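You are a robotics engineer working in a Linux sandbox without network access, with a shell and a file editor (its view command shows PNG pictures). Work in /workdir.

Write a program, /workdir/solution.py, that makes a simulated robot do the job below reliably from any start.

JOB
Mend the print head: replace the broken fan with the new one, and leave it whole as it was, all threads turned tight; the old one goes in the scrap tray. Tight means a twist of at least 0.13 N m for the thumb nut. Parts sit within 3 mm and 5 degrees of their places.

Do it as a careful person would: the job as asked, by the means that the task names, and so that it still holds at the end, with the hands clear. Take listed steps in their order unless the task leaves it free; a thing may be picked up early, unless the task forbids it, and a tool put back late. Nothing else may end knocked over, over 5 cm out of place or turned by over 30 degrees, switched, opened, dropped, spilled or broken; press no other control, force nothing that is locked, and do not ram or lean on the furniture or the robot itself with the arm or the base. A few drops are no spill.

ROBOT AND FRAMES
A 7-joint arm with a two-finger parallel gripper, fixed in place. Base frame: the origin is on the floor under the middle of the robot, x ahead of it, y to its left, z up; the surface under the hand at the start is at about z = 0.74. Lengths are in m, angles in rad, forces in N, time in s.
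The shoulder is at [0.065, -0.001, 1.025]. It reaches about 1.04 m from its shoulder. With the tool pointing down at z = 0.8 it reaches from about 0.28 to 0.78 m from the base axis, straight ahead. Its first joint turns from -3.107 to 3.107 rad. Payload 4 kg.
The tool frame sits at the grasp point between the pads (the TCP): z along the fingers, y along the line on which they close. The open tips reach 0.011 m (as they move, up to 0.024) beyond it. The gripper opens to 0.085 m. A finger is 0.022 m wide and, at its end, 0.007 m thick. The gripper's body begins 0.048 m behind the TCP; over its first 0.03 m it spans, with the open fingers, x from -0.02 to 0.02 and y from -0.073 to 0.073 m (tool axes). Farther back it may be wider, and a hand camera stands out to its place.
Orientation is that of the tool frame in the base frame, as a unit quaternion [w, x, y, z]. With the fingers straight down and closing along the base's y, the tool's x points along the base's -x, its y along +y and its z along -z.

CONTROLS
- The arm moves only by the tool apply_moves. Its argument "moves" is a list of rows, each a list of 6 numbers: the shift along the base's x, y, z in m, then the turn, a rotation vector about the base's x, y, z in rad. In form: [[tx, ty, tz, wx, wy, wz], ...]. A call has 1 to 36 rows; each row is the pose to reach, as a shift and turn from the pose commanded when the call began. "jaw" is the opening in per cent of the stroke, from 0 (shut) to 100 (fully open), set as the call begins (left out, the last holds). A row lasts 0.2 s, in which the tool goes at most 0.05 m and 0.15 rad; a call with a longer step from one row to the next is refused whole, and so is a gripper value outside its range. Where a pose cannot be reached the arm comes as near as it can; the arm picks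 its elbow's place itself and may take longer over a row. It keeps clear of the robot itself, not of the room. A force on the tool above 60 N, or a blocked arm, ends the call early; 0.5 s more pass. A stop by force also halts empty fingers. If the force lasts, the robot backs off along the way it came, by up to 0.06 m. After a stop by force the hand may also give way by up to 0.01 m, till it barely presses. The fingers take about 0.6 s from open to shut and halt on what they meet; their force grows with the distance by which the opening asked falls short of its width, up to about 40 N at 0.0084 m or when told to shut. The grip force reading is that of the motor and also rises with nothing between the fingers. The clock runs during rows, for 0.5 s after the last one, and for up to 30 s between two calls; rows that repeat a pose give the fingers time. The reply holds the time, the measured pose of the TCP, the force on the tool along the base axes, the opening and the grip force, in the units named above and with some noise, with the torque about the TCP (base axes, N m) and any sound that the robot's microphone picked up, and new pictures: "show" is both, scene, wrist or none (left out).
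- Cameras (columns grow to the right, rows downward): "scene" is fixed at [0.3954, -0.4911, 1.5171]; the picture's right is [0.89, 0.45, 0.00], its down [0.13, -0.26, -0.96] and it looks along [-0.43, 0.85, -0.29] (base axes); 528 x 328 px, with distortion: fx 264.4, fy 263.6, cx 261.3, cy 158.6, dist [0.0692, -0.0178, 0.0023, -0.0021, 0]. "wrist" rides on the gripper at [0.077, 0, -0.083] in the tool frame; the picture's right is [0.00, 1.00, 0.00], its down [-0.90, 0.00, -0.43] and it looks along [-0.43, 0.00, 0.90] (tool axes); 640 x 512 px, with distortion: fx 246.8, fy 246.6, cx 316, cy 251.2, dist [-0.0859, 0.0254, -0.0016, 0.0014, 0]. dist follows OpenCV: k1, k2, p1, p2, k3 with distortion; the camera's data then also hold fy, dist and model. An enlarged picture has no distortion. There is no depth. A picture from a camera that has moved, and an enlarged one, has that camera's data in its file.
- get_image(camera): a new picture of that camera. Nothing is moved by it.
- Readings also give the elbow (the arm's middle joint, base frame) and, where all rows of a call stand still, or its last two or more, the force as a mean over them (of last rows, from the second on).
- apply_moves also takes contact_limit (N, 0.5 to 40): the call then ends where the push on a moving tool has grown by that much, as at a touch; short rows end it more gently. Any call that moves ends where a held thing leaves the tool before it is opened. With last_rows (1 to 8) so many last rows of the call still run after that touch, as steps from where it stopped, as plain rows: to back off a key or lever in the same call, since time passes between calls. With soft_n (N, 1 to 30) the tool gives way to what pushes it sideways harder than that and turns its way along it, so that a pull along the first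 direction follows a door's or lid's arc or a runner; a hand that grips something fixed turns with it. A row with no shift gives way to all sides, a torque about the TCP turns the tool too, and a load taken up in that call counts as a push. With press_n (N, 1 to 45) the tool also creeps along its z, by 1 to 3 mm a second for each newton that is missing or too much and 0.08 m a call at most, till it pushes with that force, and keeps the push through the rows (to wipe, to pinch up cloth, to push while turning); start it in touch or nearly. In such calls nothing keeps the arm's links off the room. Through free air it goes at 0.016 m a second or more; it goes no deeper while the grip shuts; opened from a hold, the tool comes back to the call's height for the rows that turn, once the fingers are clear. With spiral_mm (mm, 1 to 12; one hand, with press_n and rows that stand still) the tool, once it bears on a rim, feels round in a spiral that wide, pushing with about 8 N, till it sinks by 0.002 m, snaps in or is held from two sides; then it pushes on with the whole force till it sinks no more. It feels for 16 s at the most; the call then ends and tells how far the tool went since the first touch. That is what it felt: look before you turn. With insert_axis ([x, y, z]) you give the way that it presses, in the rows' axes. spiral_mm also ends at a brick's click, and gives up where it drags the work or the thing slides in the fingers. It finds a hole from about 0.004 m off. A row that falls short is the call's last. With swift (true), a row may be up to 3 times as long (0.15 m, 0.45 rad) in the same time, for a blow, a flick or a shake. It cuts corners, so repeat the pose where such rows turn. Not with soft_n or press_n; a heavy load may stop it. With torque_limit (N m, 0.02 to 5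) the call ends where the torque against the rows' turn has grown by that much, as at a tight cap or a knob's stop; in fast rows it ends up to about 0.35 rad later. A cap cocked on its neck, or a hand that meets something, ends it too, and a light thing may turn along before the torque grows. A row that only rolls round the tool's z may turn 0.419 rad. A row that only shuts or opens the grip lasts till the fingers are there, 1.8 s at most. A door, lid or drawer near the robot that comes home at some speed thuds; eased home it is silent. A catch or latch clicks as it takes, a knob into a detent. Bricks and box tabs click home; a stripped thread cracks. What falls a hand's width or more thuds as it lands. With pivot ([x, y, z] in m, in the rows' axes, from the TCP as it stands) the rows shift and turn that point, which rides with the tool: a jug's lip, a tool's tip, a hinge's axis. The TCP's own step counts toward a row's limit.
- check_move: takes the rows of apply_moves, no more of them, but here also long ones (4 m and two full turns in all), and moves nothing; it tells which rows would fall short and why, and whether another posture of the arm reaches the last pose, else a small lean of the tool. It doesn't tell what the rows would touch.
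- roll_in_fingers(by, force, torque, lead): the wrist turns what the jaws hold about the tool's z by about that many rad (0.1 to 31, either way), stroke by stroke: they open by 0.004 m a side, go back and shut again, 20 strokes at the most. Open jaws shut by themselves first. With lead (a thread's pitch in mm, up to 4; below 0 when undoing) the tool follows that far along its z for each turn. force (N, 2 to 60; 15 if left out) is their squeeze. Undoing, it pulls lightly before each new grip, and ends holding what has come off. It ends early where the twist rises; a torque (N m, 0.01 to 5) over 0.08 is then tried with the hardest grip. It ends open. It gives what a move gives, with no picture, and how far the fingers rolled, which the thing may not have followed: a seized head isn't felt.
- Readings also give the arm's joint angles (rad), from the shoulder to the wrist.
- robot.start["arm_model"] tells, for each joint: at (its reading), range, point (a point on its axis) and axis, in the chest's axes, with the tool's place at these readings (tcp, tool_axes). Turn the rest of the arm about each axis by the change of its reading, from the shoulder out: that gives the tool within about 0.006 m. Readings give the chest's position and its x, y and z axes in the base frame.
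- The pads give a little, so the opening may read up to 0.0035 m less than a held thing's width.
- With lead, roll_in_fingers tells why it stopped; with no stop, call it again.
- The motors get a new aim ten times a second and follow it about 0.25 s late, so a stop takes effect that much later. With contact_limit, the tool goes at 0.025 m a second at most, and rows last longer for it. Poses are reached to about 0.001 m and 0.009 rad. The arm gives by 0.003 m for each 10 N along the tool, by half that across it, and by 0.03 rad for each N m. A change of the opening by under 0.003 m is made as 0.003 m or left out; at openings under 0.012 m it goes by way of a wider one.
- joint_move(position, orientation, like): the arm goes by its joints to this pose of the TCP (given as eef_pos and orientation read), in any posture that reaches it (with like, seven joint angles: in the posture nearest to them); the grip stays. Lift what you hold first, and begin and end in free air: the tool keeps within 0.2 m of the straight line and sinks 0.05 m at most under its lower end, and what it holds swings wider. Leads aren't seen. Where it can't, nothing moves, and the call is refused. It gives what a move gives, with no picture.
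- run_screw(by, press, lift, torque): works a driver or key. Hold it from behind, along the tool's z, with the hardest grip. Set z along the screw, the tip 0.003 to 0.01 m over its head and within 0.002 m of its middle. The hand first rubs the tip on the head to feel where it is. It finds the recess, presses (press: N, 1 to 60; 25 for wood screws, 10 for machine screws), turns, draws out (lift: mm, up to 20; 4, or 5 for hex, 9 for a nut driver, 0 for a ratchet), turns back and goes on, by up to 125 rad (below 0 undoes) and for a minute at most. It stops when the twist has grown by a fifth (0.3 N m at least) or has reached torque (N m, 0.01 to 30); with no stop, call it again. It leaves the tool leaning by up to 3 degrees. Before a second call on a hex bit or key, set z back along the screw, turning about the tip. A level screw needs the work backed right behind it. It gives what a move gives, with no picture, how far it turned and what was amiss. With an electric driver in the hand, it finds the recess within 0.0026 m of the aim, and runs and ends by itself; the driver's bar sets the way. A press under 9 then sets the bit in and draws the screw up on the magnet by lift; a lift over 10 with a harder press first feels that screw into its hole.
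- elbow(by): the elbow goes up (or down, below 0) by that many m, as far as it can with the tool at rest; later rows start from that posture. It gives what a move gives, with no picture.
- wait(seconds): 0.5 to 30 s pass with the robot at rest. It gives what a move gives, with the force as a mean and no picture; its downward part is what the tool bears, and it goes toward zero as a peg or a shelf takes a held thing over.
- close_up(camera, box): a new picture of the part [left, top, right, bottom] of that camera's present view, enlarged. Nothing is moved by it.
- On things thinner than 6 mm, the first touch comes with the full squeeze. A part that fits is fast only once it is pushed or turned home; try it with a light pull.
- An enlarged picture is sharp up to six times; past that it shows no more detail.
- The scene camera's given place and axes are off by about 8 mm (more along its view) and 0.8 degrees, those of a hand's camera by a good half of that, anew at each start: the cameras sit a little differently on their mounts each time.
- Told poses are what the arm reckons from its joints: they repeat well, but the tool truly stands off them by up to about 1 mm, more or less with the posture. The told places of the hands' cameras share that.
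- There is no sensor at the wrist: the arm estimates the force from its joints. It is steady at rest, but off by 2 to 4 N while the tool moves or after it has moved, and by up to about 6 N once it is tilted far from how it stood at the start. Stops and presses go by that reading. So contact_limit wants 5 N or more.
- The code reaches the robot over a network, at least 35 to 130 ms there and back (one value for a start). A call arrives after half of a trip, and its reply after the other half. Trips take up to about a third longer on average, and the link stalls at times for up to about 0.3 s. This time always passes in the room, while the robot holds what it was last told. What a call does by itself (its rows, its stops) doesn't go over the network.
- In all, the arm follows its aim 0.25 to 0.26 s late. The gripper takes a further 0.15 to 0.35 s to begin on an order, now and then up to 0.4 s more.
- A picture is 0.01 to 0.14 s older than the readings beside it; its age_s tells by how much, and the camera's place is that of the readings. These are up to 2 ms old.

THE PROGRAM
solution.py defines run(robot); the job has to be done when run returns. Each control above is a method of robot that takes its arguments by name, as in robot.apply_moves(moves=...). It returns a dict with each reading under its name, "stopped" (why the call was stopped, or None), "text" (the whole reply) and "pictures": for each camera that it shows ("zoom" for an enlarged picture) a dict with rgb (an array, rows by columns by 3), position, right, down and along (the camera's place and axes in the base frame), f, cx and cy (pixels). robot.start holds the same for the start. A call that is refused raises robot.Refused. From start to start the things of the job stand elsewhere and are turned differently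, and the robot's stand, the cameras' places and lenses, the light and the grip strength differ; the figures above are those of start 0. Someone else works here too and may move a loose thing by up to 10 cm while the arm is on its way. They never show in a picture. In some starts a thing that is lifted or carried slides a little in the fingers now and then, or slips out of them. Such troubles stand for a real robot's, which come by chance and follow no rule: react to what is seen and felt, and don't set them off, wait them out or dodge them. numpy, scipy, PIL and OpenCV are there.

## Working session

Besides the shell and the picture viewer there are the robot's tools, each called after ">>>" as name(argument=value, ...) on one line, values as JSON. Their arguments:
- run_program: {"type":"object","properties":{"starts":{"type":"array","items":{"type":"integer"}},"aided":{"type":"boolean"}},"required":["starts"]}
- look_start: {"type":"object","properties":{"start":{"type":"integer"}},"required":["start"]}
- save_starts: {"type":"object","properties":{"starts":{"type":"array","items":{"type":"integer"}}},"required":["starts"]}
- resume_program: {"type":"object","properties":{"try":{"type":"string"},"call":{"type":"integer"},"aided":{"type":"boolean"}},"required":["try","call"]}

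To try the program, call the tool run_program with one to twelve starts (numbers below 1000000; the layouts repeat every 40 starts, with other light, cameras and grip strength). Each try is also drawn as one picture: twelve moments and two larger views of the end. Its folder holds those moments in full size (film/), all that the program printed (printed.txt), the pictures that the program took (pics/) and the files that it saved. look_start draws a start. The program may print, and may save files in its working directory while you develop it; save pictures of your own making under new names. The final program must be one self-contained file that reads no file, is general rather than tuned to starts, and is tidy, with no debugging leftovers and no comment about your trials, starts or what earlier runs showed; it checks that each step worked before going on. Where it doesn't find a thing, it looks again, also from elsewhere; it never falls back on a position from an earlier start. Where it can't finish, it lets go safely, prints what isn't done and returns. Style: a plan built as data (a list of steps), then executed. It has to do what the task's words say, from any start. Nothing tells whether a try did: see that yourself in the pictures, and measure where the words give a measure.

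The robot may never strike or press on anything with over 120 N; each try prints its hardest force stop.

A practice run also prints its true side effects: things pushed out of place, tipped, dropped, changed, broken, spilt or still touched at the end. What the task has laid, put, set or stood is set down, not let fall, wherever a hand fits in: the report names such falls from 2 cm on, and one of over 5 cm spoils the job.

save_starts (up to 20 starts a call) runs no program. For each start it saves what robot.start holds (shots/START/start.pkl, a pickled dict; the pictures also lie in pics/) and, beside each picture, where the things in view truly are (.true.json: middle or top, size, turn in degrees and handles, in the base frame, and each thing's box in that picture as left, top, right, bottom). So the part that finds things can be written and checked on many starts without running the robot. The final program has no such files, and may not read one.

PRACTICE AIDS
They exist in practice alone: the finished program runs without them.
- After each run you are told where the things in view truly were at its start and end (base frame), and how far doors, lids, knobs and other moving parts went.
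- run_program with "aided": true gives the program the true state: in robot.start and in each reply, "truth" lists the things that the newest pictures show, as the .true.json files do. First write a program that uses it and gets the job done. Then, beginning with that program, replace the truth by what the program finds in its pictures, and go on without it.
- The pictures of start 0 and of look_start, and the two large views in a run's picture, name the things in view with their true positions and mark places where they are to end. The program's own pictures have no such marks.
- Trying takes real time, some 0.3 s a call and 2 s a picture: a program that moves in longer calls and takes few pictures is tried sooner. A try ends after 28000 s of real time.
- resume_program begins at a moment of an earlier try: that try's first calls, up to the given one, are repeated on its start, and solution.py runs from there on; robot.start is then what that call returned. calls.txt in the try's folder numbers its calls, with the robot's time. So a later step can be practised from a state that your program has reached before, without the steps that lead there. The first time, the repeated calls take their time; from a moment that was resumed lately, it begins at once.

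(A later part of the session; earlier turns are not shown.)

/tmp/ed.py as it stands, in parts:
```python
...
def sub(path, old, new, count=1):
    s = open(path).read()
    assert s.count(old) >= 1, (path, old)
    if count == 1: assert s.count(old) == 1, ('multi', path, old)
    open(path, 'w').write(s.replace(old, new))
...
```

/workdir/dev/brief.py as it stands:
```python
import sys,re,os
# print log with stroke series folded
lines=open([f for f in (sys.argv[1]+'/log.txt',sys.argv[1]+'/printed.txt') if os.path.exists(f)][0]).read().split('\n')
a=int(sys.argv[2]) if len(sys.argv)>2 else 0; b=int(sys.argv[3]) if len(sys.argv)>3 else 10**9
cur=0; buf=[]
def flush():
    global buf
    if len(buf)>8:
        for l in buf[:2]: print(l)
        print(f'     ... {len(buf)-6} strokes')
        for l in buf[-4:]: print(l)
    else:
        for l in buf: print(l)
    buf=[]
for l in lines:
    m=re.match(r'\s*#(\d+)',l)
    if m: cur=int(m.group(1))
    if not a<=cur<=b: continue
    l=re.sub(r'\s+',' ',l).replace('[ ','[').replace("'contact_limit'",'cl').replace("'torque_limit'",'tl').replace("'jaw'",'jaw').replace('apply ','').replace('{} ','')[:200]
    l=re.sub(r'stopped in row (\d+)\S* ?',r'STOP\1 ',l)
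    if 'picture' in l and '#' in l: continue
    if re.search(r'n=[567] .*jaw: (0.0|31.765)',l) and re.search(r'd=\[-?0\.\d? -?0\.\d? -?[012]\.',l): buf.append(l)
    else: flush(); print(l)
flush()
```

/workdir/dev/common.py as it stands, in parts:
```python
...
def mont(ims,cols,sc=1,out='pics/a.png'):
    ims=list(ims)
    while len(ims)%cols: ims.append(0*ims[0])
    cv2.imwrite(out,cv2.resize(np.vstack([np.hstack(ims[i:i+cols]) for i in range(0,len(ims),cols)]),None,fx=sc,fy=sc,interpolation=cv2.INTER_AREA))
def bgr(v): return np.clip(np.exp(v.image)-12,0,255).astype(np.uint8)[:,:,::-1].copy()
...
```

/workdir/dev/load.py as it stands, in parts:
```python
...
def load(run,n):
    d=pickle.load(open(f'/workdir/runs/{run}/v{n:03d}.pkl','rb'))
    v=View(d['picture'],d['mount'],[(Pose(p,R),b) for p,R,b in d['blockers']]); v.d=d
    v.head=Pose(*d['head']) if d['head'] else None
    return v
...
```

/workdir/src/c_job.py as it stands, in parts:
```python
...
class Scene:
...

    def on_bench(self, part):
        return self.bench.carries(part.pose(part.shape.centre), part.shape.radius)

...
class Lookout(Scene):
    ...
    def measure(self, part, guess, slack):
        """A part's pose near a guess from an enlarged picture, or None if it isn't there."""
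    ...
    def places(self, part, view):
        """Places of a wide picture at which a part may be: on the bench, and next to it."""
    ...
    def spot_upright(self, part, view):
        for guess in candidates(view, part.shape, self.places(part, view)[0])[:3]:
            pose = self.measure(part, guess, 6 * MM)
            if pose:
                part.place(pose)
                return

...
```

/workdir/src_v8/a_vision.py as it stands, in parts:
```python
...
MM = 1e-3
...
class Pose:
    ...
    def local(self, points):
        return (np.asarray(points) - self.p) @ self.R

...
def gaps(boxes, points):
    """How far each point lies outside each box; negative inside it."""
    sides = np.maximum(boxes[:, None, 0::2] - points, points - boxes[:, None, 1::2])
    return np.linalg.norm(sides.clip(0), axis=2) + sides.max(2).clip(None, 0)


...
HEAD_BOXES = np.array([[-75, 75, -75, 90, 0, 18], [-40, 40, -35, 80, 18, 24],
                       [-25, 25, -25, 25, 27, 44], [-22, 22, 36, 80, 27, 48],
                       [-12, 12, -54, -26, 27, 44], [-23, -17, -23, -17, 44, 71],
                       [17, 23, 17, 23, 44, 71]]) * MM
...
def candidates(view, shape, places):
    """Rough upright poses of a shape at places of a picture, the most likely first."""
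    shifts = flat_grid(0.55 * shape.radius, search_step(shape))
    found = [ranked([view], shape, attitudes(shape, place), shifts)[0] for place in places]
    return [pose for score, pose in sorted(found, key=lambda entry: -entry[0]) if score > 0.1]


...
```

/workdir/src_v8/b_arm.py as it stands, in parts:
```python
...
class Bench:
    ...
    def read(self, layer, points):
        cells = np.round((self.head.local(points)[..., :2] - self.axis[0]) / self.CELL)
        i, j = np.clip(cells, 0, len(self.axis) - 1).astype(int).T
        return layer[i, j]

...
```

>>> run_program(starts=[68,83,84,85,86,87,88,89,90,91,92,93])

```text
start 68: the program ran to its end; ended at 1040 s after 589 calls; force stops 0; side effects: none; picture: runs/054_start68/film.png
truly, at the start (base frame, m): new fan middle [0.108, 0.536, 0.747], turned -159.0 degrees; fan guard middle [0.445, 0.318, 0.807], turned -45.0 degrees; thumb nut middle [0.417, 0.318, 0.809], turned -45.0 degrees; thumb nut middle [0.474, 0.318, 0.809], turned -45.0 degrees; broken fan middle [0.445, 0.318, 0.791], turned -45.0 degrees; scrap tray top [0.275, 0.517, 0.744], turned 19.0 degrees; scrap tray middle [0.275, 0.517, 0.754], turned 19.0 degrees
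truly, at the end (base frame, m): new fan middle [0.446, 0.319, 0.791], turned -135.0 degrees; fan guard middle [0.445, 0.318, 0.807], turned -45.0 degrees; thumb nut middle [0.417, 0.318, 0.809], turned 24.0 degrees; thumb nut middle [0.474, 0.318, 0.809], turned -13.0 degrees; broken fan middle [0.275, 0.518, 0.751], turned -10.0 degrees; scrap tray top [0.275, 0.517, 0.744], turned 19.0 degrees; scrap tray middle [0.275, 0.517, 0.754], turned 19.0 degrees; print head leaflet middle [0.534, 0.622, 0.873], turned -51.0 degrees
[340] screw on the rear thumb nut: the rear nut did not come up in the fingers
[589] The print head is mended.

start 83: the program ran to its end; ended at 1031 s after 574 calls; force stops 0; side effects: none; picture: runs/054_start83/film.png
truly, at the start (base frame, m): new fan middle [0.348, 0.444, 0.747], turned 158.0 degrees; fan guard middle [0.622, 0.283, 0.807], turned -45.0 degrees; thumb nut middle [0.594, 0.283, 0.809], turned -45.0 degrees; thumb nut middle [0.65, 0.283, 0.809], turned -45.0 degrees; broken fan middle [0.622, 0.283, 0.791], turned -45.0 degrees; scrap tray top [0.449, 0.544, 0.744], turned 9.0 degrees
truly, at the end (base frame, m): new fan middle [0.622, 0.283, 0.791], turned 135.0 degrees; fan guard middle [0.622, 0.282, 0.807], turned -45.0 degrees; thumb nut middle [0.594, 0.283, 0.809], turned -36.0 degrees; thumb nut middle [0.65, 0.283, 0.809], turned -34.0 degrees; broken fan middle [0.449, 0.544, 0.751], turned -27.0 degrees; scrap tray top [0.449, 0.544, 0.744], turned 9.0 degrees; scrap tray middle [0.449, 0.544, 0.754], turned 9.0 degrees; print head leaflet middle [0.675, 0.638, 0.873], turned -51.0 degrees
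[574] The print head is mended.

start 84: the program ran to its end; ended at 573 s after 283 calls; force stops 1, the hardest at 60 N; side effects: none; picture: runs/054_start84/film.png
truly, at the start (base frame, m): new fan middle [0.303, 0.487, 0.747], turned 58.0 degrees; fan guard middle [0.41, 0.354, 0.807], turned -45.0 degrees; thumb nut middle [0.382, 0.354, 0.809], turned -45.0 degrees; thumb nut middle [0.438, 0.354, 0.809], turned -45.0 degrees; broken fan middle [0.41, 0.354, 0.791], turned -45.0 degrees; scrap tray top [0.143, 0.692, 0.744], turned 134.0 degrees
truly, at the end (base frame, m): new fan middle [0.303, 0.487, 0.747], turned 58.0 degrees; fan guard middle [0.563, 0.422, 0.748], turned -45.0 degrees; thumb nut middle [0.297, 0.411, 0.746], turned 93.0 degrees; thumb nut middle [0.379, 0.493, 0.746], turned 51.0 degrees; broken fan middle [0.182, 0.498, 0.747], turned -97.0 degrees; scrap tray top [0.143, 0.692, 0.744], turned 134.0 degrees; print head leaflet middle [0.415, 0.705, 0.873], turned -41.0 degrees
[217] put the broken fan in the scrap tray: the arm fell short
[223] put the broken fan in the scrap tray: the arm fell short
[229] put the broken fan in the scrap tray: the arm fell short
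[235] put the broken fan in the scrap tray: the arm fell short
[241] put the broken fan in the scrap tray: the arm fell short
[247] put the broken fan in the scrap tray: the arm fell short
[253] put the broken fan in the scrap tray: the arm fell short
[259] put the broken fan in the scrap tray: the arm fell short
[265] put the broken fan in the scrap tray: the arm fell short
[271] put the broken fan in the scrap tray: stopped in row 13: the force on the tool passed its limit at 60 N (the readings are from after the stop); the commanded pose is now the measured one
[271] Stopped: every attempt failed.
[271] Not done: put the broken fan in the scrap tray; put the new fan on the studs; put the fan guard back; screw on the front thumb nut; screw on the rear thumb nut; tighten the front thumb nut; tighten the rear thumb nut; check that the broken fan is in the tray; check the print head; take the hand away.

start 85: the program ran to its end; ended at 958 s after 512 calls; force stops 0; side effects: none; picture: runs/054_start85/film.png
truly, at the start (base frame, m): new fan middle [0.277, 0.551, 0.747], turned -41.0 degrees; fan guard middle [0.551, 0.283, 0.807], turned -45.0 degrees; thumb nut middle [0.523, 0.283, 0.809], turned -45.0 degrees; thumb nut middle [0.58, 0.283, 0.809], turned -45.0 degrees; broken fan middle [0.551, 0.283, 0.791], turned -45.0 degrees; scrap tray top [0.443, 0.456, 0.744], turned 61.0 degrees
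truly, at the end (base frame, m): new fan middle [0.551, 0.283, 0.791], turned -45.0 degrees; fan guard middle [0.552, 0.283, 0.807], turned -45.0 degrees; thumb nut middle [0.523, 0.283, 0.809], turned -35.0 degrees; thumb nut middle [0.58, 0.283, 0.809], turned -88.0 degrees; broken fan middle [0.444, 0.456, 0.751], turned 24.0 degrees; scrap tray top [0.443, 0.456, 0.744], turned 61.0 degrees; scrap tray middle [0.443, 0.456, 0.754], turned 61.0 degrees
[512] The print head is mended.

start 86: the program ran to its end; ended at 1116 s after 614 calls; force stops 0; side effects: none; picture: runs/054_start86/film.png
truly, at the start (base frame, m): new fan middle [0.25, 0.734, 0.747], turned -145.0 degrees; fan guard middle [0.481, 0.354, 0.807], turned -45.0 degrees; thumb nut middle [0.452, 0.354, 0.809], turned -45.0 degrees; thumb nut middle [0.509, 0.354, 0.809], turned -45.0 degrees; broken fan middle [0.481, 0.354, 0.791], turned -45.0 degrees; scrap tray top [0.195, 0.6, 0.744], turned 158.0 degrees
truly, at the end (base frame, m): new fan middle [0.481, 0.354, 0.791], turned -135.0 degrees; fan guard middle [0.481, 0.354, 0.807], turned -45.0 degrees; thumb nut middle [0.452, 0.354, 0.809], turned 96.0 degrees; thumb nut middle [0.509, 0.354, 0.809], turned 10.0 degrees; broken fan middle [0.195, 0.599, 0.751], turned -45.0 degrees; scrap tray top [0.195, 0.6, 0.744], turned 158.0 degrees; print head leaflet middle [0.581, 0.639, 0.873], turned -57.0 degrees; scrap tray middle [0.195, 0.6, 0.754], turned 158.0 degrees
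[279] screw on the front thumb nut: stopped in row 6: the held thing left the tool; the commanded pose is now the measured one
[614] The print head is mended.

start 87: the program ran to its end; ended at 997 s after 555 calls; force stops 0; side effects: none; picture: runs/054_start87/film.png
truly, at the start (base frame, m): new fan middle [0.271, 0.608, 0.747], turned -66.0 degrees; fan guard middle [0.622, 0.354, 0.807], turned -45.0 degrees; thumb nut middle [0.594, 0.354, 0.809], turned -45.0 degrees; thumb nut middle [0.651, 0.354, 0.809], turned -45.0 degrees; broken fan middle [0.622, 0.354, 0.791], turned -45.0 degrees; scrap tray top [0.531, 0.544, 0.744], turned 65.0 degrees; scrap tray middle [0.531, 0.544, 0.754], turned 65.0 degrees
truly, at the end (base frame, m): new fan middle [0.622, 0.354, 0.791], turned -45.0 degrees; fan guard middle [0.622, 0.353, 0.807], turned -45.0 degrees; thumb nut middle [0.594, 0.354, 0.809], turned 31.0 degrees; thumb nut middle [0.651, 0.354, 0.809], turned -26.0 degrees; broken fan middle [0.531, 0.544, 0.751], turned -80.0 degrees; scrap tray top [0.531, 0.544, 0.744], turned 65.0 degrees; scrap tray middle [0.531, 0.544, 0.754], turned 65.0 degrees
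[555] The print head is mended.

start 88: the program ran to its end; ended at 1028 s after 575 calls; force stops 0; side effects: none; picture: runs/054_start88/film.png
truly, at the start (base frame, m): new fan middle [0.25, 0.394, 0.747], turned 25.0 degrees; fan guard middle [0.445, 0.318, 0.807], turned -45.0 degrees; thumb nut middle [0.417, 0.318, 0.809], turned -45.0 degrees; thumb nut middle [0.474, 0.318, 0.809], turned -45.0 degrees; broken fan middle [0.445, 0.318, 0.791], turned -45.0 degrees; scrap tray top [0.185, 0.535, 0.744], turned 149.0 degrees; scrap tray middle [0.185, 0.535, 0.754], turned 149.0 degrees
truly, at the end (base frame, m): new fan middle [0.445, 0.319, 0.791], turned -45.0 degrees; fan guard middle [0.445, 0.318, 0.807], turned -45.0 degrees; thumb nut middle [0.417, 0.318, 0.809], turned -40.0 degrees; thumb nut middle [0.474, 0.318, 0.809], turned -36.0 degrees; broken fan middle [0.185, 0.534, 0.751], turned -61.0 degrees; scrap tray top [0.185, 0.535, 0.744], turned 149.0 degrees; scrap tray middle [0.185, 0.535, 0.754], turned 149.0 degrees; print head leaflet middle [0.518, 0.625, 0.873], turned -41.0 degrees
[575] The print head is mended.

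start 89: the program ran to its end; ended at 943 s after 513 calls; force stops 0; side effects: none; picture: runs/054_start89/film.png
truly, at the start (base frame, m): new fan middle [0.469, 0.316, 0.747], turned 90.0 degrees; fan guard middle [0.54, -0.09, 0.807], turned -90.0 degrees; thumb nut middle [0.52, -0.07, 0.809], turned -90.0 degrees; thumb nut middle [0.56, -0.11, 0.809], turned -90.0 degrees; broken fan middle [0.54, -0.09, 0.791], turned -90.0 degrees; scrap tray top [0.617, 0.156, 0.744], turned -165.0 degrees; scrap tray middle [0.617, 0.156, 0.754], turned -165.0 degrees
truly, at the end (base frame, m): new fan middle [0.541, -0.09, 0.791], turned 90.0 degrees; fan guard middle [0.54, -0.091, 0.807], turned -90.0 degrees; thumb nut middle [0.52, -0.07, 0.809], turned -143.0 degrees; thumb nut middle [0.56, -0.11, 0.809], turned 109.0 degrees; broken fan middle [0.619, 0.156, 0.751], turned -21.0 degrees; scrap tray top [0.617, 0.156, 0.744], turned -165.0 degrees; scrap tray middle [0.617, 0.156, 0.754], turned -165.0 degrees; print head leaflet middle [0.826, 0.137, 0.873], turned -85.0 degrees
[267] screw on the front thumb nut: the front nut does not catch the thread
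[513] The print head is mended.

start 90: the program ran to its end; ended at 984 s after 499 calls; force stops 0; side effects: none; picture: runs/054_start90/film.png
truly, at the start (base frame, m): new fan middle [0.553, 0.467, 0.747], turned -75.0 degrees; fan guard middle [0.622, 0.354, 0.807], turned -45.0 degrees; thumb nut middle [0.594, 0.354, 0.809], turned -45.0 degrees; thumb nut middle [0.65, 0.354, 0.809], turned -45.0 degrees; broken fan middle [0.622, 0.354, 0.791], turned -45.0 degrees; scrap tray top [0.364, 0.632, 0.744], turned -149.0 degrees
truly, at the end (base frame, m): new fan middle [0.622, 0.354, 0.791], turned -135.0 degrees; fan guard middle [0.622, 0.353, 0.807], turned -45.0 degrees; thumb nut middle [0.594, 0.354, 0.809], turned 77.0 degrees; thumb nut middle [0.65, 0.354, 0.809], turned -35.0 degrees; broken fan middle [0.364, 0.632, 0.751], turned -113.0 degrees; scrap tray top [0.364, 0.632, 0.744], turned -149.0 degrees; print head leaflet middle [0.629, 0.664, 0.873], turned -50.0 degrees; scrap tray middle [0.364, 0.632, 0.754], turned -149.0 degrees
[499] The print head is mended.

start 91: the program ran to its end; ended at 1037 s after 571 calls; force stops 0; side effects: none; picture: runs/054_start91/film.png
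truly, at the start (base frame, m): new fan middle [0.192, 0.677, 0.747], turned -148.0 degrees; fan guard middle [0.516, 0.318, 0.807], turned -45.0 degrees; thumb nut middle [0.488, 0.318, 0.809], turned -45.0 degrees; thumb nut middle [0.544, 0.318, 0.809], turned -45.0 degrees; broken fan middle [0.516, 0.318, 0.791], turned -45.0 degrees; scrap tray top [0.298, 0.542, 0.744], turned 58.0 degrees
truly, at the end (base frame, m): new fan middle [0.516, 0.318, 0.791], turned -135.0 degrees; fan guard middle [0.516, 0.318, 0.807], turned -45.0 degrees; thumb nut middle [0.488, 0.318, 0.809], turned -125.0 degrees; thumb nut middle [0.544, 0.318, 0.809], turned -23.0 degrees; broken fan middle [0.299, 0.542, 0.751], turned 23.0 degrees; scrap tray top [0.298, 0.542, 0.744], turned 58.0 degrees; scrap tray middle [0.298, 0.542, 0.754], turned 58.0 degrees; print head leaflet middle [0.536, 0.694, 0.873], turned -45.0 degrees
[571] The print head is mended.

start 92: the program ran to its end; ended at 1027 s after 587 calls; force stops 0; side effects: none; picture: runs/054_start92/film.png
truly, at the start (base frame, m): new fan middle [0.408, 0.388, 0.747], turned -36.0 degrees; fan guard middle [0.622, 0.283, 0.807], turned -45.0 degrees; thumb nut middle [0.594, 0.283, 0.809], turned -45.0 degrees; thumb nut middle [0.65, 0.283, 0.809], turned -45.0 degrees; broken fan middle [0.622, 0.283, 0.791], turned -45.0 degrees; scrap tray top [0.474, 0.507, 0.744], turned -106.0 degrees; scrap tray middle [0.474, 0.507, 0.754], turned -106.0 degrees
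truly, at the end (base frame, m): new fan middle [0.622, 0.283, 0.791], turned -45.0 degrees; fan guard middle [0.623, 0.283, 0.807], turned -45.0 degrees; thumb nut middle [0.594, 0.283, 0.809], turned -33.0 degrees; thumb nut middle [0.65, 0.283, 0.809], turned -130.0 degrees; broken fan middle [0.476, 0.508, 0.751], turned 41.0 degrees; scrap tray top [0.474, 0.507, 0.744], turned -106.0 degrees; scrap tray middle [0.474, 0.507, 0.754], turned -106.0 degrees; print head leaflet middle [0.741, 0.61, 0.873], turned -46.0 degrees
[250] put the fan guard back: the guard did not come up in the fingers
[587] The print head is mended.

start 93: the program ran to its end; ended at 1043 s after 601 calls; force stops 0; side effects: none; picture: runs/054_start93/film.png
truly, at the start (base frame, m): new fan middle [0.079, 0.58, 0.747], turned 83.0 degrees; fan guard middle [0.445, 0.318, 0.807], turned -45.0 degrees; thumb nut middle [0.417, 0.318, 0.809], turned -45.0 degrees; thumb nut middle [0.474, 0.318, 0.809], turned -45.0 degrees; broken fan middle [0.445, 0.318, 0.791], turned -45.0 degrees; scrap tray top [0.157, 0.486, 0.744], turned -38.0 degrees
truly, at the end (base frame, m): new fan middle [0.446, 0.319, 0.791], turned 135.0 degrees; fan guard middle [0.446, 0.318, 0.807], turned -46.0 degrees; thumb nut middle [0.417, 0.318, 0.809], turned -23.0 degrees; thumb nut middle [0.474, 0.318, 0.809], turned -55.0 degrees; broken fan middle [0.156, 0.486, 0.751], turned -11.0 degrees; scrap tray top [0.157, 0.486, 0.744], turned -38.0 degrees; scrap tray middle [0.157, 0.486, 0.754], turned -38.0 degrees; print head leaflet middle [0.499, 0.659, 0.873], turned -37.0 degrees
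[346] screw on the rear thumb nut: stopped in row 3: the held thing left the tool; the commanded pose is now the measured one
[374] screw on the rear thumb nut: stopped in row 4: the held thing left the tool; the commanded pose is now the measured one
[601] The print head is mended.
```

```bash
cd /workdir; python3 dev/brief.py runs/054_start84 208 284 | cut -c1-200 | head -64
```

```text
 #208 442s n=2 d=[-0. -0.2 -0.2] {cl: 12} -> [0.3 -0.3 86.3] w=58.4 F=[-0.1, -0.9, -0.9] Tz=0.19 j3=-0.2 j5=0.1 j6=0.8 j7=-0.1 
 #209 444s n=5 d=[-0. -0. -20.] {cl: 8} -> [-0.6 0.4 66.3] w=58.4 F=[-0.3, -1.0, -0.4] Tz=0.4 j3=-0.2 j5=0.2 j6=0.8 j7=-0.1 
 #210 445s n=2 d=[0. 0. 0.] {jaw: 0.0} -> [-0.5 0.4 66.5] w=50.1 F=[-0.3, -1.1, -0.5] Tz=0.4 j3=-0.2 j5=0.2 j6=0.8 j7=-0.1 
 #211 447s n=2 d=[0. 0. 0.] {jaw: 63.647} -> [-0.5 0.4 66.5] w=54.9 F=[-0.3, -1.1, -0.4] Tz=0.4 j3=-0.2 j5=0.2 j6=0.8 j7=-0.1 
 #212 449s n=2 d=[0. 0. 0.] {jaw: 0.0} -> [-0.5 0.4 66.7] w=50.1 F=[-0.1, -1.1, -0.3] Tz=0.39 j3=-0.2 j5=0.2 j6=0.8 j7=-0.1 
 #213 451s n=11 d=[0. 0. 36.4] {cl: 20} -> [-0. -0.1 103.8] w=50.1 F=[-0.7, -0.5, -1.1] Tz=0.23 j3=-0.2 j5=0.1 j6=0.9 j7=-0.1 
 putting broken fan at [15.5 24.5 4.5] yaw-easy=0.02 pitch=0.00 part tilt=0.00
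 #214 454s n=5 d=[28.6 6.9 -1.2] -> [15.7 24.8 101.4] w=50.1 F=[0.1, -0.7, -1.3] Tz=0.28 j3=-0.2 j5=0.1 j6=0.9 j7=-0.1 
 fit v027 TRAY share=0.89 [16.1 25.2 0.3] yaw=90.0 tilt=0.1
 fit v027 TRAY share=0.89 [16.1 25.2 0.3] yaw=90.0 tilt=0.1
 fit v028 OLD_FAN share=0.96 [15.6 24.3 79.1] yaw=0.0 tilt=0.1 in hand [0.4 -0.2 -22.3] tilt=0.2 (was [0.5 0.2 -22.5])
 fit v028 OLD_FAN share=0.96 [15.6 24.3 79.1] yaw=0.0 tilt=0.1 in hand [0.4 -0.2 -22.3] tilt=0.2 (was [0.5 0.2 -22.5])
 fit v028 OLD_FAN share=0.95 [15.6 23.1 77.9] yaw=-0.0 tilt=1.2 in hand [1.7 -0.2 -23.6] tilt=1.1 (was [0.5 0.2 -22.5])
 putting broken fan at [16.1 25.2 4.3] yaw-easy=0.02 pitch=0.00 part tilt=0.00
 #217 458s n=6 d=[1.1 -0. -55. ] -> [14.9 33.3 68.9] w=50.1 F=[1.1, 0.1, 33.3] Tz=0.45 j3=-0.2 j5=0.1 j6=0.8 j7=-0.1 
>> put the broken fan in the scrap tray: the arm fell short
 #218 460s n=7 d=[-0. -0.4 20. ] {cl: 15} -> [16.1 29.7 71.2] w=50.1 F=[3.5, 2.3, 5.0] Tz=0.17 j3=-0.2 j5=0.1 j6=0.8 j7=-0.1 
 #219 462s n=1 d=[0. 0.4 -17.6] {cl: 15} -> [16.1 32.7 69.2] w=50.1 F=[1.4, -0.9, -0.6] Tz=0.28 j3=-0.2 j5=0.1 j6=0.8 j7=-0.1 STOP1 the force on the tool changed by as much a 
 putting broken fan at [16.1 25.2 4.3] yaw-easy=0.02 pitch=0.00 part tilt=0.00
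 #220 465s n=5 d=[-4.5 -6.3 30.4] -> [17.3 25.1 99.8] w=50.1 F=[-0.1, -0.2, 0.0] Tz=0.32 j3=-0.2 j5=0.1 j6=0.9 j7=-0.1 
 fit v029 TRAY share=0.89 [16.3 25.6 0.3] yaw=90.0 tilt=0.1
 fit v029 TRAY share=0.89 [16.3 25.6 0.3] yaw=90.0 tilt=0.1
 fit v030 OLD_FAN share=0.34 [18.2 23.6 76.9] yaw=0.5 tilt=9.6 in hand [1.4 0.5 -22.9] tilt=9.4 (was [0.4 -0.2 -22.3])
 fit v030 OLD_FAN share=0.41 [18.1 23.7 76.7] yaw=-2.0 tilt=17.3 in hand [1.4 0.4 -23.1] tilt=17.1 (was [0.4 -0.2 -22.3])
 fit v030 OLD_FAN share=0.58 [17.7 29.6 81.2] yaw=-0.6 tilt=8.1 in hand [-4.6 0. -18.6] tilt=7.9 (was [0.4 -0.2 -22.3])
 putting broken fan at [16.3 25.6 4.3] yaw-easy=0.02 pitch=0.00 part tilt=0.00
 #223 468s n=6 d=[0.1 1.1 -53.5] -> [16.7 32.5 68.9] w=50.1 F=[-0.9, -2.7, 34.8] Tz=0.52 j3=-0.2 j5=0.1 j6=0.8 j7=-0.1 
>> put the broken fan in the scrap tray: the arm fell short
 #224 470s n=6 d=[-0. -0.3 20. ] {cl: 15} -> [16.9 30.5 70.4] w=50.1 F=[4.5, 4.2, 3.5] Tz=0.24 j3=-0.2 j5=0.1 j6=0.8 j7=-0.1 
 #225 471s n=1 d=[0. 0.3 -18.5] {cl: 15} -> [17. 32.5 69.4] w=50.1 F=[0.7, 0.7, -1.0] Tz=0.14 j3=-0.2 j5=0.1 j6=0.8 j7=-0.1 STOP1 the force on the tool changed by as much a 
 putting broken fan at [16.3 25.6 4.3] yaw-easy=0.02 pitch=0.00 part tilt=0.00
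 #226 474s n=5 d=[-4.8 -4.4 31.2] -> [16.8 26. 100.6] w=49.7 F=[1.0, -0.4, -2.2] Tz=0.32 j3=-0.2 j5=0.1 j6=0.9 j7=-0.1 
 fit v031 TRAY share=0.90 [16.2 25.3 0.2] yaw=90.0 tilt=0.1
 fit v031 TRAY share=0.90 [16.2 25.3 0.2] yaw=90.0 tilt=0.1
 fit v032 OLD_FAN share=0.35 [18.9 24.7 76. ] yaw=0.0 tilt=10.1 in hand [1.2 1.7 -24.7] tilt=10.1 (was [0.4 -0.2 -22.3])
 fit v032 OLD_FAN share=0.44 [17.5 24.7 77.8] yaw=-1.7 tilt=16.0 in hand [1.2 0.4 -22.8] tilt=16.0 (was [0.4 -0.2 -22.3])
 fit v032 OLD_FAN share=0.56 [17.1 30.5 81.8] yaw=-0.2 tilt=6.6 in hand [-4.5 0. -18.9] tilt=6.5 (was [0.4 -0.2 -22.3])
 putting broken fan at [16.2 25.3 4.2] yaw-easy=0.02 pitch=0.00 part tilt=0.00
 #229 478s n=6 d=[-0.4 0. -54.6] -> [16.7 32.7 69.1] w=49.7 F=[-0.8, -2.5, 35.9] Tz=0.52 j3=-0.2 j5=0.1 j6=0.8 j7=-0.1 
>> put the broken fan in the scrap tray: the arm fell short
 #230 480s n=6 d=[-0.2 -0.3 20. ] {cl: 15} -> [16.5 30.6 70.8] w=49.7 F=[4.0, 4.9, 5.8] Tz=0.15 j3=-0.2 j5=0.1 j6=0.8 j7=-0.1 
 #231 481s n=1 d=[0.2 0.3 -18.3] {cl: 15} -> [16.1 32.5 69.5] w=49.7 F=[-0.3, 1.0, -1.5] Tz=0.17 j3=-0.2 j5=0.1 j6=0.8 j7=-0.1 STOP1 the force on the tool changed by as much a 
 putting broken fan at [16.2 25.3 4.2] yaw-easy=0.02 pitch=0.00 part tilt=0.00
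 #232 484s n=5 d=[-5.2 -4.6 30.8] -> [15.9 25.3 100.2] w=49.7 F=[-1.2, -0.5, -1.4] Tz=0.3 j3=-0.2 j5=0.1 j6=0.9 j7=-0.1 
 fit v033 TRAY share=0.89 [16.3 25.2 0.2] yaw=90.0 tilt=0.1
 fit v033 TRAY share=0.89 [16.3 25.2 0.2] yaw=90.0 tilt=0.1
 fit v034 OLD_FAN share=0.39 [17.6 23.7 76.3] yaw=0.6 tilt=12.5 in hand [1.5 1.5 -23.9] tilt=12.6 (was [0.4 -0.2 -22.3])
 fit v034 OLD_FAN share=0.40 [16.5 24.2 77.5] yaw=-1.6 tilt=15.7 in hand [1.1 0.4 -22.7] tilt=15.7 (was [0.4 -0.2 -22.3])
 fit v034 OLD_FAN share=0.58 [16.1 29.9 81.9] yaw=-0.7 tilt=7.0 in hand [-4.7 0. -18.3] tilt=7.1 (was [0.4 -0.2 -22.3])
 putting broken fan at [16.3 25.2 4.2] yaw-easy=0.02 pitch=0.00 part tilt=0.00
 #235 488s n=6 d=[0.5 -0.1 -53.9] -> [16.8 32.4 68.9] w=49.7 F=[-2.0, -2.4, 36.4] Tz=0.6 j3=-0.2 j5=0.1 j6=0.8 j7=-0.1 
>> put the broken fan in the scrap tray: the arm fell short
 #236 490s n=6 d=[-0.1 -0.3 20. ] {cl: 15} -> [16.1 30.4 70.7] w=49.7 F=[2.8, 4.1, 4.8] Tz=0.22 j3=-0.2 j5=0.1 j6=0.8 j7=-0.1 
 #237 491s n=1 d=[0.1 0.3 -18.2] {cl: 15} -> [15.9 32.3 69.6] w=49.7 F=[-0.2, 0.0, -0.2] Tz=0.4 j3=-0.2 j5=0.1 j6=0.8 j7=-0.1 STOP1 the force on the tool changed by as much a 
 putting broken fan at [16.3 25.2 4.2] yaw-easy=0.02 pitch=0.00 part tilt=0.00
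 #238 494s n=5 d=[-5.1 -4.5 30.9] -> [15.6 25.1 100.1] w=49.7 F=[-0.7, -1.6, -0.8] Tz=0.19 j3=-0.2 j5=0.1 j6=0.9 j7=-0.1 
 fit v035 TRAY share=0.89 [16.3 25.2 0.1] yaw=90.0 tilt=0.1
 fit v035 TRAY share=0.89 [16.3 25.2 0.1] yaw=90.0 tilt=0.1
 fit v036 OLD_FAN share=0.39 [17.8 23.6 75.2] yaw=0.9 tilt=11.2 in hand [1.3 1.8 -24.9] tilt=10.8 (was [0.4 -0.2 -22.3])
 fit v036 OLD_FAN share=0.42 [16.5 23.8 77.4] yaw=-2.4 tilt=16.7 in hand [1.2 0.5 -22.7] tilt=16.4 (was [0.4 -0.2 -22.3])
 fit v036 OLD_FAN share=0.54 [16.1 28.7 80.7] yaw=-1.0 tilt=8.5 in hand [-3.7 0.1 -19.4] tilt=8.2 (was [0.4 -0.2 -22.3])
 putting broken fan at [16.4 25.2 4.1] yaw-easy=0.02 pitch=0.00 part tilt=0.00
 #241 498s n=6 d=[0.8 -0.2 -53.9] -> [16.1 32.3 69.1] w=49.7 F=[-0.3, -4.2, 34.4] Tz=0.34 j3=-0.2 j5=0.1 j6=0.8 j7=-0.1 
>> put the broken fan in the scrap tray: the arm fell short
```

View /workdir/runs/054_start84/film.png

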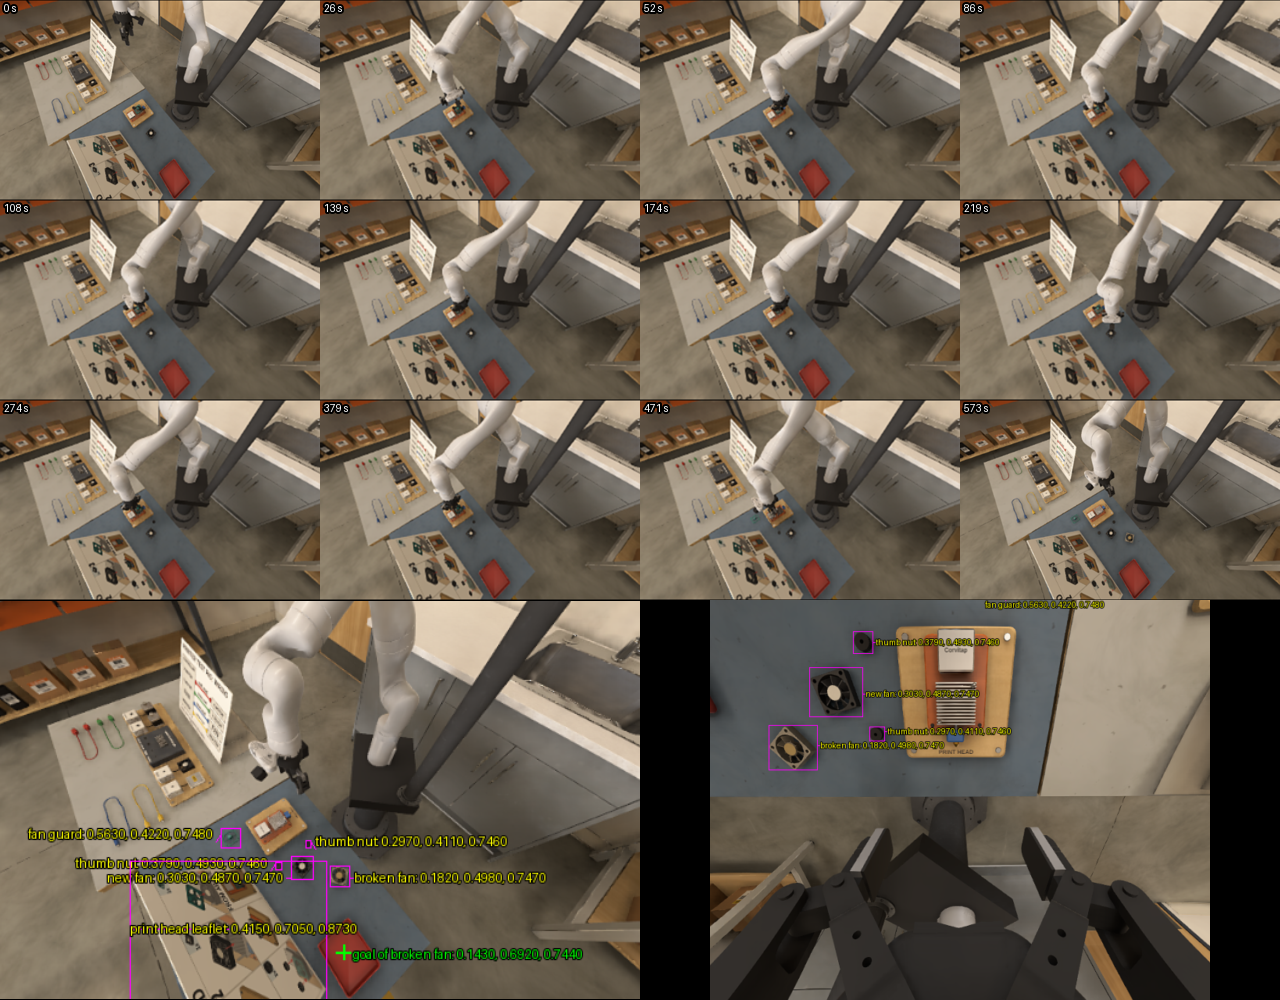

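```bash
cd /workdir; sed -n 20,52p runs/054_start84/log.txt | cut -c1-150; sed -n 141,192p src/a_vision.py; python3 - <<'EOF'
import sys; sys.path.insert(0,'dev')
from load import *
ims=[bgr(load('054_start84',n)) for n in (10,11,12,13)]
mont([cv2.resize(i,(640,512)) for i in ims],2)
EOF
```

```text
  #12 28s apply n=7 d=[-18.  -27.  -10.6] {'jaw': 100.0} -> [ 35.5 -34.9 120. ] w=85.2 F=[0.1, -0.4, -1.7] Tz=0.11 j3=-0.2 j5=0.1 j6=0.8 j7=0.8  
  #13 picture v006 zoom
    fit v006 HEAD share=0.96 [-0.  -0.1  0.1] yaw=-0.0 tilt=0.1
    mount [-0.1  0.8 -4.4 -1.8  5.7  3. ] head [410.  353.5 739.5] yaw -44.79 err 0.09
  #14 30s apply n=9 d=[-41.3   9.1  -1.7] {'jaw': 100.0} -> [  1.  -57.2 117.9] w=85.2 F=[0.4, 0.2, -1.1] Tz=0.12 j3=0.0 j5=-0.1 j6=0.3 j7=0.1  
  #15 picture v007 zoom
    fit v007 HEAD share=0.97 [ 0.3 -0.  -0. ] yaw=0.0 tilt=0.1
    mount [-0.3  0.7 -4.2 -2.3  6.1  4.1] head [409.9 353.4 739.3] yaw -44.84 err 0.13
  #16 33s apply n=9 d=[-9.9 41.5  1.6] {'jaw': 100.0} -> [-35.6 -34.8 119.2] w=85.2 F=[0.6, -0.3, -0.5] Tz=0.2 j3=0.4 j5=-0.3 j6=0.9 j7=-0.7  
  #17 picture v008 zoom
    fit v008 HEAD share=0.97 [-0.3  0.2 -0.1] yaw=-0.0 tilt=0.2
    mount [-0.2  0.7 -4.2 -2.1  5.3  5.4] head [410.  353.4 739.3] yaw -44.92 err 0.17
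  #18 36s apply n=10 d=[41.3  7.  25.5] {'jaw': 100.0} -> [-11.3  -0.2 145.1] w=85.2 F=[-1.4, 0.1, -1.5] Tz=0.18 j3=0.4 j5=-0.5 j6=1.1 j7=-1.0  
  #19 picture v009 zoom
    fit v009 HEAD share=0.97 [-0.3 -0.1 -0.1] yaw=-0.0 tilt=0.2
    mount [-0.2  0.8 -4.5 -2.1  4.5  7.5] head [409.9 353.4 739.6] yaw -45.05 err 0.22
== find the scrap tray and the new fan (t=36, call 19)
  #20 40s apply n=15 d=[-30.5  15.1 153.7] {'jaw': 100.0} -> [-44. -12. 299.] w=85.2 F=[0.6, -0.3, -1.2] Tz=0.18 j3=0.2 j5=-0.1 j6=1.4 j7=0.1  
  #21 picture v010 wide
  #22 picture v011 zoom
    fit v011 TRAY share=0.73 [15.4 24.5  0.5] yaw=90.0 tilt=0.1
    fit v011 TRAY share=0.73 [15.4 24.5  0.5] yaw=90.0 tilt=0.1
  #23 picture v012 zoom
    fit v012 NEW_FAN share=1.00 [-170.6   17.9    0.4] yaw=102.6 tilt=0.1
    fit v012 NEW_FAN share=1.00 [-170.6   17.9    0.4] yaw=102.6 tilt=0.1
  #24 45s apply n=12 d=[-202.5  165.     1.2] {'jaw': 100.0} -> [-303.4  -38.7  299.5] w=85.2 F=[0.2, -0.6, -1.6] Tz=0.32 j3=0.0 j5=0.0 j6=1.5 j7=-0.0
  #25 picture v013 wide
== take off the front thumb nut (t=45, call 25)
  #26 49s apply n=13 d=[ 213.5 -187.6 -163.2] {'jaw': np.float64(32.235)} -> [-19.4 -20.  136.2] w=27.2 F=[-0.9, -0.2, -1.4] Tz=0.12 j3=0.2 j5=-0.1 j6
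  #27 picture v014 zoom
    fit v014 NUT share=0.98 [-20.  -20.   63.5] yaw=0.1 tilt=0.3
  #28 52s apply n=14 d=[ -0.2   0.2 -27. ] {'jaw': np.float64(32.235)} -> [-20.  -19.7 109.6] w=27.2 F=[0.5, -0.7, -1.5] Tz=0.18 j3=0.5 j5=-0.4 j6=0.9
  #29 53s apply n=2 d=[-0.1 -0.1 -0.1] {'contact_limit': 12} -> [-20.  -19.7 109.8] w=27.2 F=[0.5, -0.9, -1.3] Tz=0.21 j3=0.5 j5=-0.4 j6=0.9 j7=-1.2  

# ------------------------------------------------------------------ shapes

# Directions in log colour in which a thing exceeds its surroundings.
DARK = np.array([-0.5, -0.5, -0.5])
TEAL = np.array([-0.7, 0.7, 0.0])
RED = np.array([1.0, -1.0, 0.0])
WARM = np.array([0.7, 0.0, -0.7])
BEIGE = np.array([-0.4, 1.9, -1.5])

# A convex piece of a shape: a part of its body (face 0) or a mark on its top (1) or underside (-1).
Piece = namedtuple("Piece", "corners cue samples face")
Shape = namedtuple("Shape", "pieces centre radius symmetry cues")


def slab(x0, x1, y0, y1, rounding, levels, cue, samples, face=0):
    """A prism on a rounded rectangle, given in mm."""
    angles = (np.arange(32) + 0.5) * np.pi / 16
    cos, sin = np.cos(angles), np.sin(angles)
    x = np.where(cos > 0, x1 - rounding, x0 + rounding) + 1.004 * rounding * cos
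    y = np.where(sin > 0, y1 - rounding, y0 + rounding) + 1.004 * rounding * sin
    corners = np.vstack([np.c_[x, y, np.full(32, z)] for z in levels])
    return Piece(corners * MM, cue, samples, face)


def disc(x, y, r, levels, cue, samples, face=0):
    return slab(x - r, x + r, y - r, y + r, r, levels, cue, samples, face)


FAN_MARKS = [disc(0, 0, 9.56, [15], -DARK, 28, 1)] + [
    disc(x, y, 2.4, [level], DARK, 8, face)
    for x in (-20, 20) for y in (-20, 20) for level, face in ((15, 1), (0, -1))]

HEAD = Shape(
    [slab(-75.2, 75.2, -75.1, 90.2, 8, [0.5, 16], WARM, 80),
     slab(-39.9, 39.9, -34.9, 79.9, 6, [20.5, 23], RED, 70, 1),
     *[disc(x, y, 3.9, [19.5, 21], -WARM, 10, 1) for x in (-63, 63) for y in (-62.8, 78)],
     *[disc(x, y, 2.7, [25, 26], DARK, 10, 1) for x in (-33, 33) for y in (-27, 70)]],
    np.array([0, 7.5, 18]) * MM, 90 * MM, 1, [BEIGE, WARM])
TRAY = Shape([slab(-65, 65, -55, 55, 7, [1, 27], RED, 100)], UP * 14 * MM, 65 * MM, 2, [RED])
NUT = Shape(
    [disc(0, 0, 9.55, [3, 13], DARK, 48), disc(0, 0, 6.8, [0.1, 4], DARK, 30),
     disc(0, 0, 2.4, [13.1], DARK, 14, 1), disc(0, 0, 2.4, [0], DARK, 14, -1),
     disc(0, 0, 6.3, [0], -DARK, 24, -1)],
    UP * 7.5 * MM, 10 * MM, 0, [DARK])
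GUARD = Shape(
    [slab(-25.4, 25.4, -25.4, 25.4, 3.5, [0.8, 4], TEAL, 100), disc(0, 0, 7, [4, 16], TEAL, 24),
     disc(0, 0, 6.8, [16], TEAL - DARK / 2, 20, 1)],
    UP * 3 * MM, 28 * MM, 4, [TEAL])
NEW_FAN = Shape(
    [slab(-25, 25, -25, 25, 3.4, [0.6, 15], DARK, 72), *FAN_MARKS],
    UP * 7.5 * MM, 28 * MM, 4, [DARK])
```

View /workdir/pics/a.png

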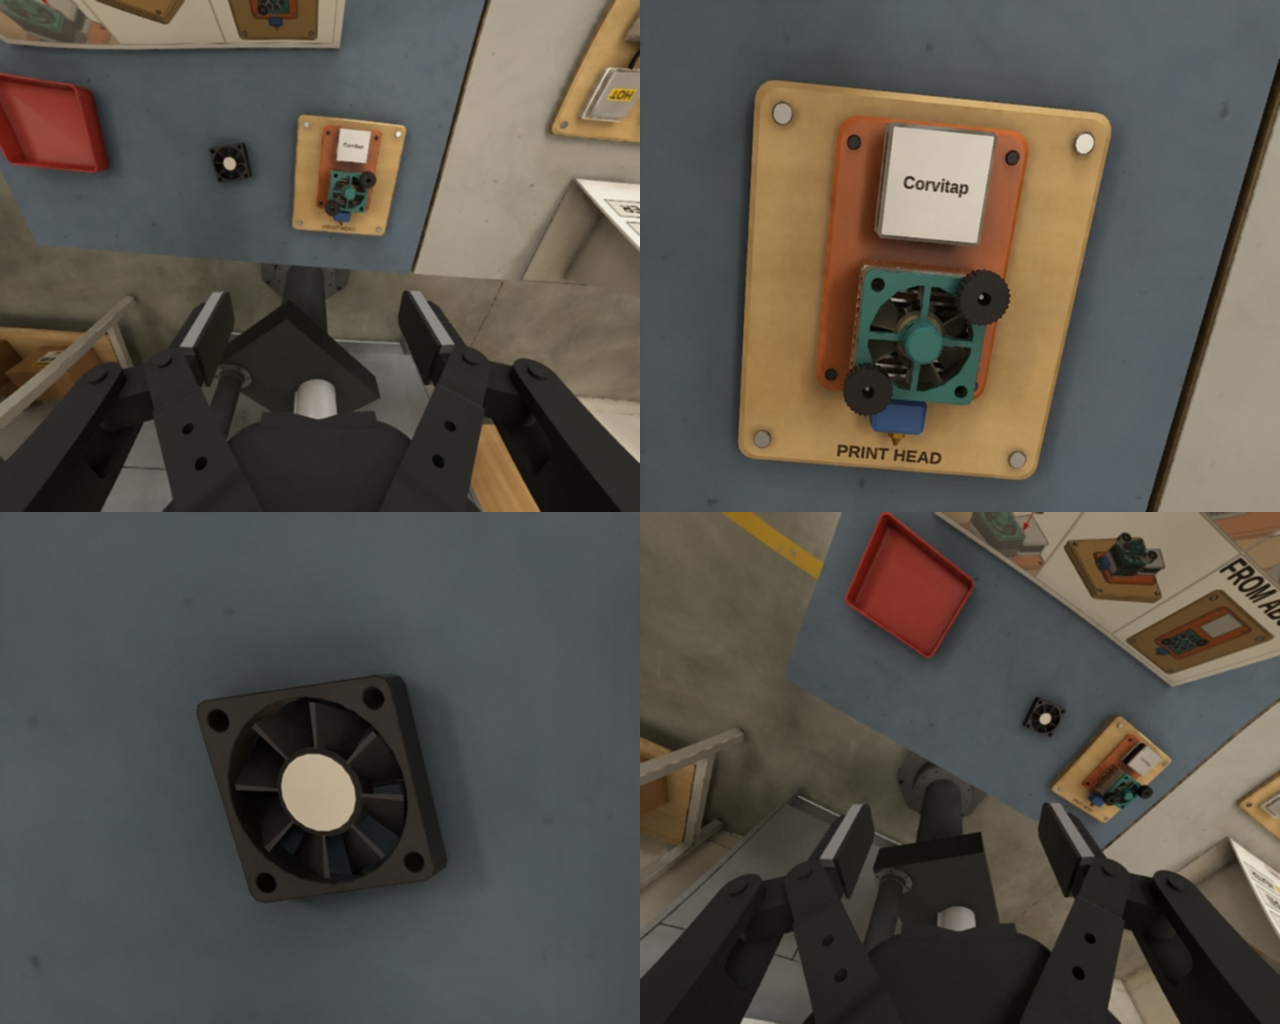

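```bash
cd /workdir; cat > /tmp/e3.py <<'EOF'
exec(open('/tmp/ed.py').read())
sub(C, '''        for guess in candidates(view, part.shape, self.places(part, view)[0])[:3]:
            pose = self.measure(part, guess, 6 * MM)
            if pose:
''', '''        places = [place for place in self.places(part, view)[0] if self.off_head(part, place)]
        for guess in candidates(view, part.shape, places)[:3]:
            pose = self.measure(part, guess, 6 * MM)
            if pose and self.off_head(part, pose.p):
''')
sub(C, '''    def on_bench(self, part):
''', '''    def off_head(self, part, point):
        """Whether the head leaves room for a part to stand on the bench at a point."""
        return gaps(HEAD_BOXES, self.head.local([point])).min() > 0.5 * part.shape.radius

    def on_bench(self, part):
''')
EOF
python3 /tmp/e3.py; ./build.sh debug; awk 'length>100' src/[abc]_*.py; sed -n 62,127p src/a_vision.py; cat dev/opening.py; for s in 86 93 89 92; do python3 dev/ev.py 054_start$s | grep -v "glimpse\|fit \|putting\|==" | cut -c1-170 | tail -12; done
```

```text
1848 solution.py
class Pose:
    def __init__(self, p, R):
        self.p, self.R = np.array(p, float), R

    @classmethod
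    def of(cls, x=0.0, y=0.0, z=0.0, yaw=0.0, pitch=0.0, roll=0.0):
        return cls([x, y, z], Rotation.from_euler("ZYX", [yaw, pitch, roll]).as_matrix())

    @property
    def yaw(self):
        return np.arctan2(-self.R[0, 1], self.R[1, 1])

    @property
    def tilt(self):
        return np.arccos(np.clip(self.R[2, 2], -1, 1))

    def __call__(self, points):
        return np.asarray(points) @ self.R.T + self.p

    def __mul__(self, other):
        return Pose(self(other.p), self.R @ other.R)

    def local(self, points):
        return (np.asarray(points) - self.p) @ self.R

    def inverse(self):
        return Pose(-self.p @ self.R, self.R.T)

    def upright(self):
        return Pose.of(*self.p, self.yaw)

    def backed(self, distance):
        return self.shifted(self.R[:, 2] * distance)

    def shifted(self, shift):
        return Pose(self.p + shift, self.R)

    def raised(self, height):
        return self.shifted(UP * height)

    def turned(self, vector, about):
        R = rotation(vector)
        return Pose(about + R @ (self.p - about), R @ self.R)

    def nudged(self, twist):
        """Shifted and turned a little along and about its own axes."""
        return self * Pose(twist[:3], rotation(twist[3:]))


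def behind(eye, points, boxes):
    """Which points the boxes (x0, x1, y0, y1, z0, z1) hide from the eye."""
    hidden = np.zeros(len(points), bool)
    rays = eye - points
    rays[abs(rays) < 1e-9] = 1e-9
    for box in boxes:
        a, b = (box[0::2] - points) / rays, (box[1::2] - points) / rays
        enter, leave = np.minimum(a, b).max(1), np.maximum(a, b).min(1)
        hidden |= (enter < leave) & (enter < 1) & (leave > 0.004)
    return hidden


def gaps(boxes, points):
    """How far each point lies outside each box; negative inside it."""
    sides = np.maximum(boxes[:, None, 0::2] - points, points - boxes[:, None, 1::2])
    return np.linalg.norm(sides.clip(0), axis=2) + sides.max(2).clip(None, 0)


PLAN[4:] = []
_run1 = run
def run(robot):
    _run1(robot); j = _S['job']
    np.set_printoptions(precision=3)
    _bi.print('head', j.head.p[:2], 'fan', j.parts['new fan'].pose.p[:2], 'tray', j.tray.pose.p[:2])
##### 054_start86
219  grasp new fan w=50 yaw-easy=-0.72 pitch=0.20 roll=0.00 part tilt=0.00 
237  grasp new fan w=50 yaw-easy=-0.32 pitch=0.00 roll=-0.00 part tilt=0.00 
255  grasp guard w=14 yaw-easy=-1.05 pitch=0.00 roll=-0.00 part tilt=0.00 
270  grasp front nut w=19 yaw-easy=-1.06 pitch=0.00 roll=-0.00 part tilt=0.00 
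279 >> screw on the front thumb nut: stopped in row 6: the held thing left the tool; the commanded pose is now the measured one 
296  examine [43, 52, 53] NUT share=0.85 merit=84 [-104.2 19.2 0.1] yaw=41.4 tilt=2.4 centre=[-104.1 19.5 7.6] | truth [] 
296  grasp front nut w=19 yaw-easy=-2.53 pitch=-0.00 roll=0.00 part tilt=0.00 
380  grasp rear nut w=19 yaw-easy=0.54 pitch=-0.00 roll=0.00 part tilt=0.00 
386  grasp rear nut w=19 yaw-easy=-0.33 pitch=0.00 roll=-0.00 part tilt=0.00 
614 >> The print head is mended. 
##### 054_start93
225  grasp new fan w=50 yaw-easy=-1.66 pitch=-0.00 roll=0.00 part tilt=0.00 
242  grasp guard w=14 yaw-easy=-0.94 pitch=-0.00 roll=-0.00 part tilt=0.00 
258  grasp front nut w=19 yaw-easy=-0.18 pitch=-0.00 roll=0.00 part tilt=0.00 
336  grasp rear nut w=19 yaw-easy=-0.88 pitch=-0.00 roll=0.00 part tilt=0.00 
346 >> screw on the rear thumb nut: stopped in row 3: the held thing left the tool; the commanded pose is now the measured one 
361  examine [43, 50, 51] NUT share=0.95 merit=102 [-120.2 -56.3 0.7] yaw=41.0 tilt=0.6 centre=[-120.3 -56.2 8.2] | truth [] 
361  grasp rear nut w=19 yaw-easy=0.55 pitch=-0.00 roll=0.00 part tilt=0.00 
374 >> screw on the rear thumb nut: stopped in row 4: the held thing left the tool; the commanded pose is now the measured one 
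389  examine [54, 61, 62] NUT share=0.97 merit=106 [-121.2 -57.6 0.3] yaw=45.3 tilt=0.4 centre=[-121.2 -57.6 7.8] | truth [] 
389  grasp rear nut w=19 yaw-easy=-0.16 pitch=-0.00 roll=0.00 part tilt=0.00 
601 >> The print head is mended. 
##### 054_start89
214  grasp new fan w=50 yaw-easy=-0.67 pitch=0.00 roll=0.00 part tilt=0.00 
231  grasp guard w=14 yaw-easy=-0.57 pitch=0.00 roll=0.00 part tilt=0.00 
246  grasp front nut w=19 yaw-easy=0.77 pitch=-0.00 roll=-0.00 part tilt=0.00 
267 >> screw on the front thumb nut: the front nut does not catch the thread 
337  grasp rear nut w=19 yaw-easy=0.89 pitch=0.00 roll=-0.00 part tilt=0.00 
513 >> The print head is mended. 
##### 054_start92
225  grasp new fan w=50 yaw-easy=0.09 pitch=0.00 roll=0.00 part tilt=0.00 
241  grasp guard w=14 yaw-easy=-0.68 pitch=-0.00 roll=0.00 part tilt=0.00 
250 >> put the fan guard back: the guard did not come up in the fingers 
260  examine [36, 38, 39] GUARD share=0.92 merit=188 [-211.4 -42.8 0.8] yaw=88.0 tilt=1.1 centre=[-211.4 -42.7 3.8] | truth [] 
260  grasp guard w=14 yaw-easy=-0.86 pitch=-0.00 roll=0.00 part tilt=0.00 
280  grasp front nut w=19 yaw-easy=0.98 pitch=-0.00 roll=0.00 part tilt=0.00 
355  grasp rear nut w=19 yaw-easy=0.85 pitch=-0.00 roll=-0.00 part tilt=0.00 
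587 >> The print head is mended. 
```

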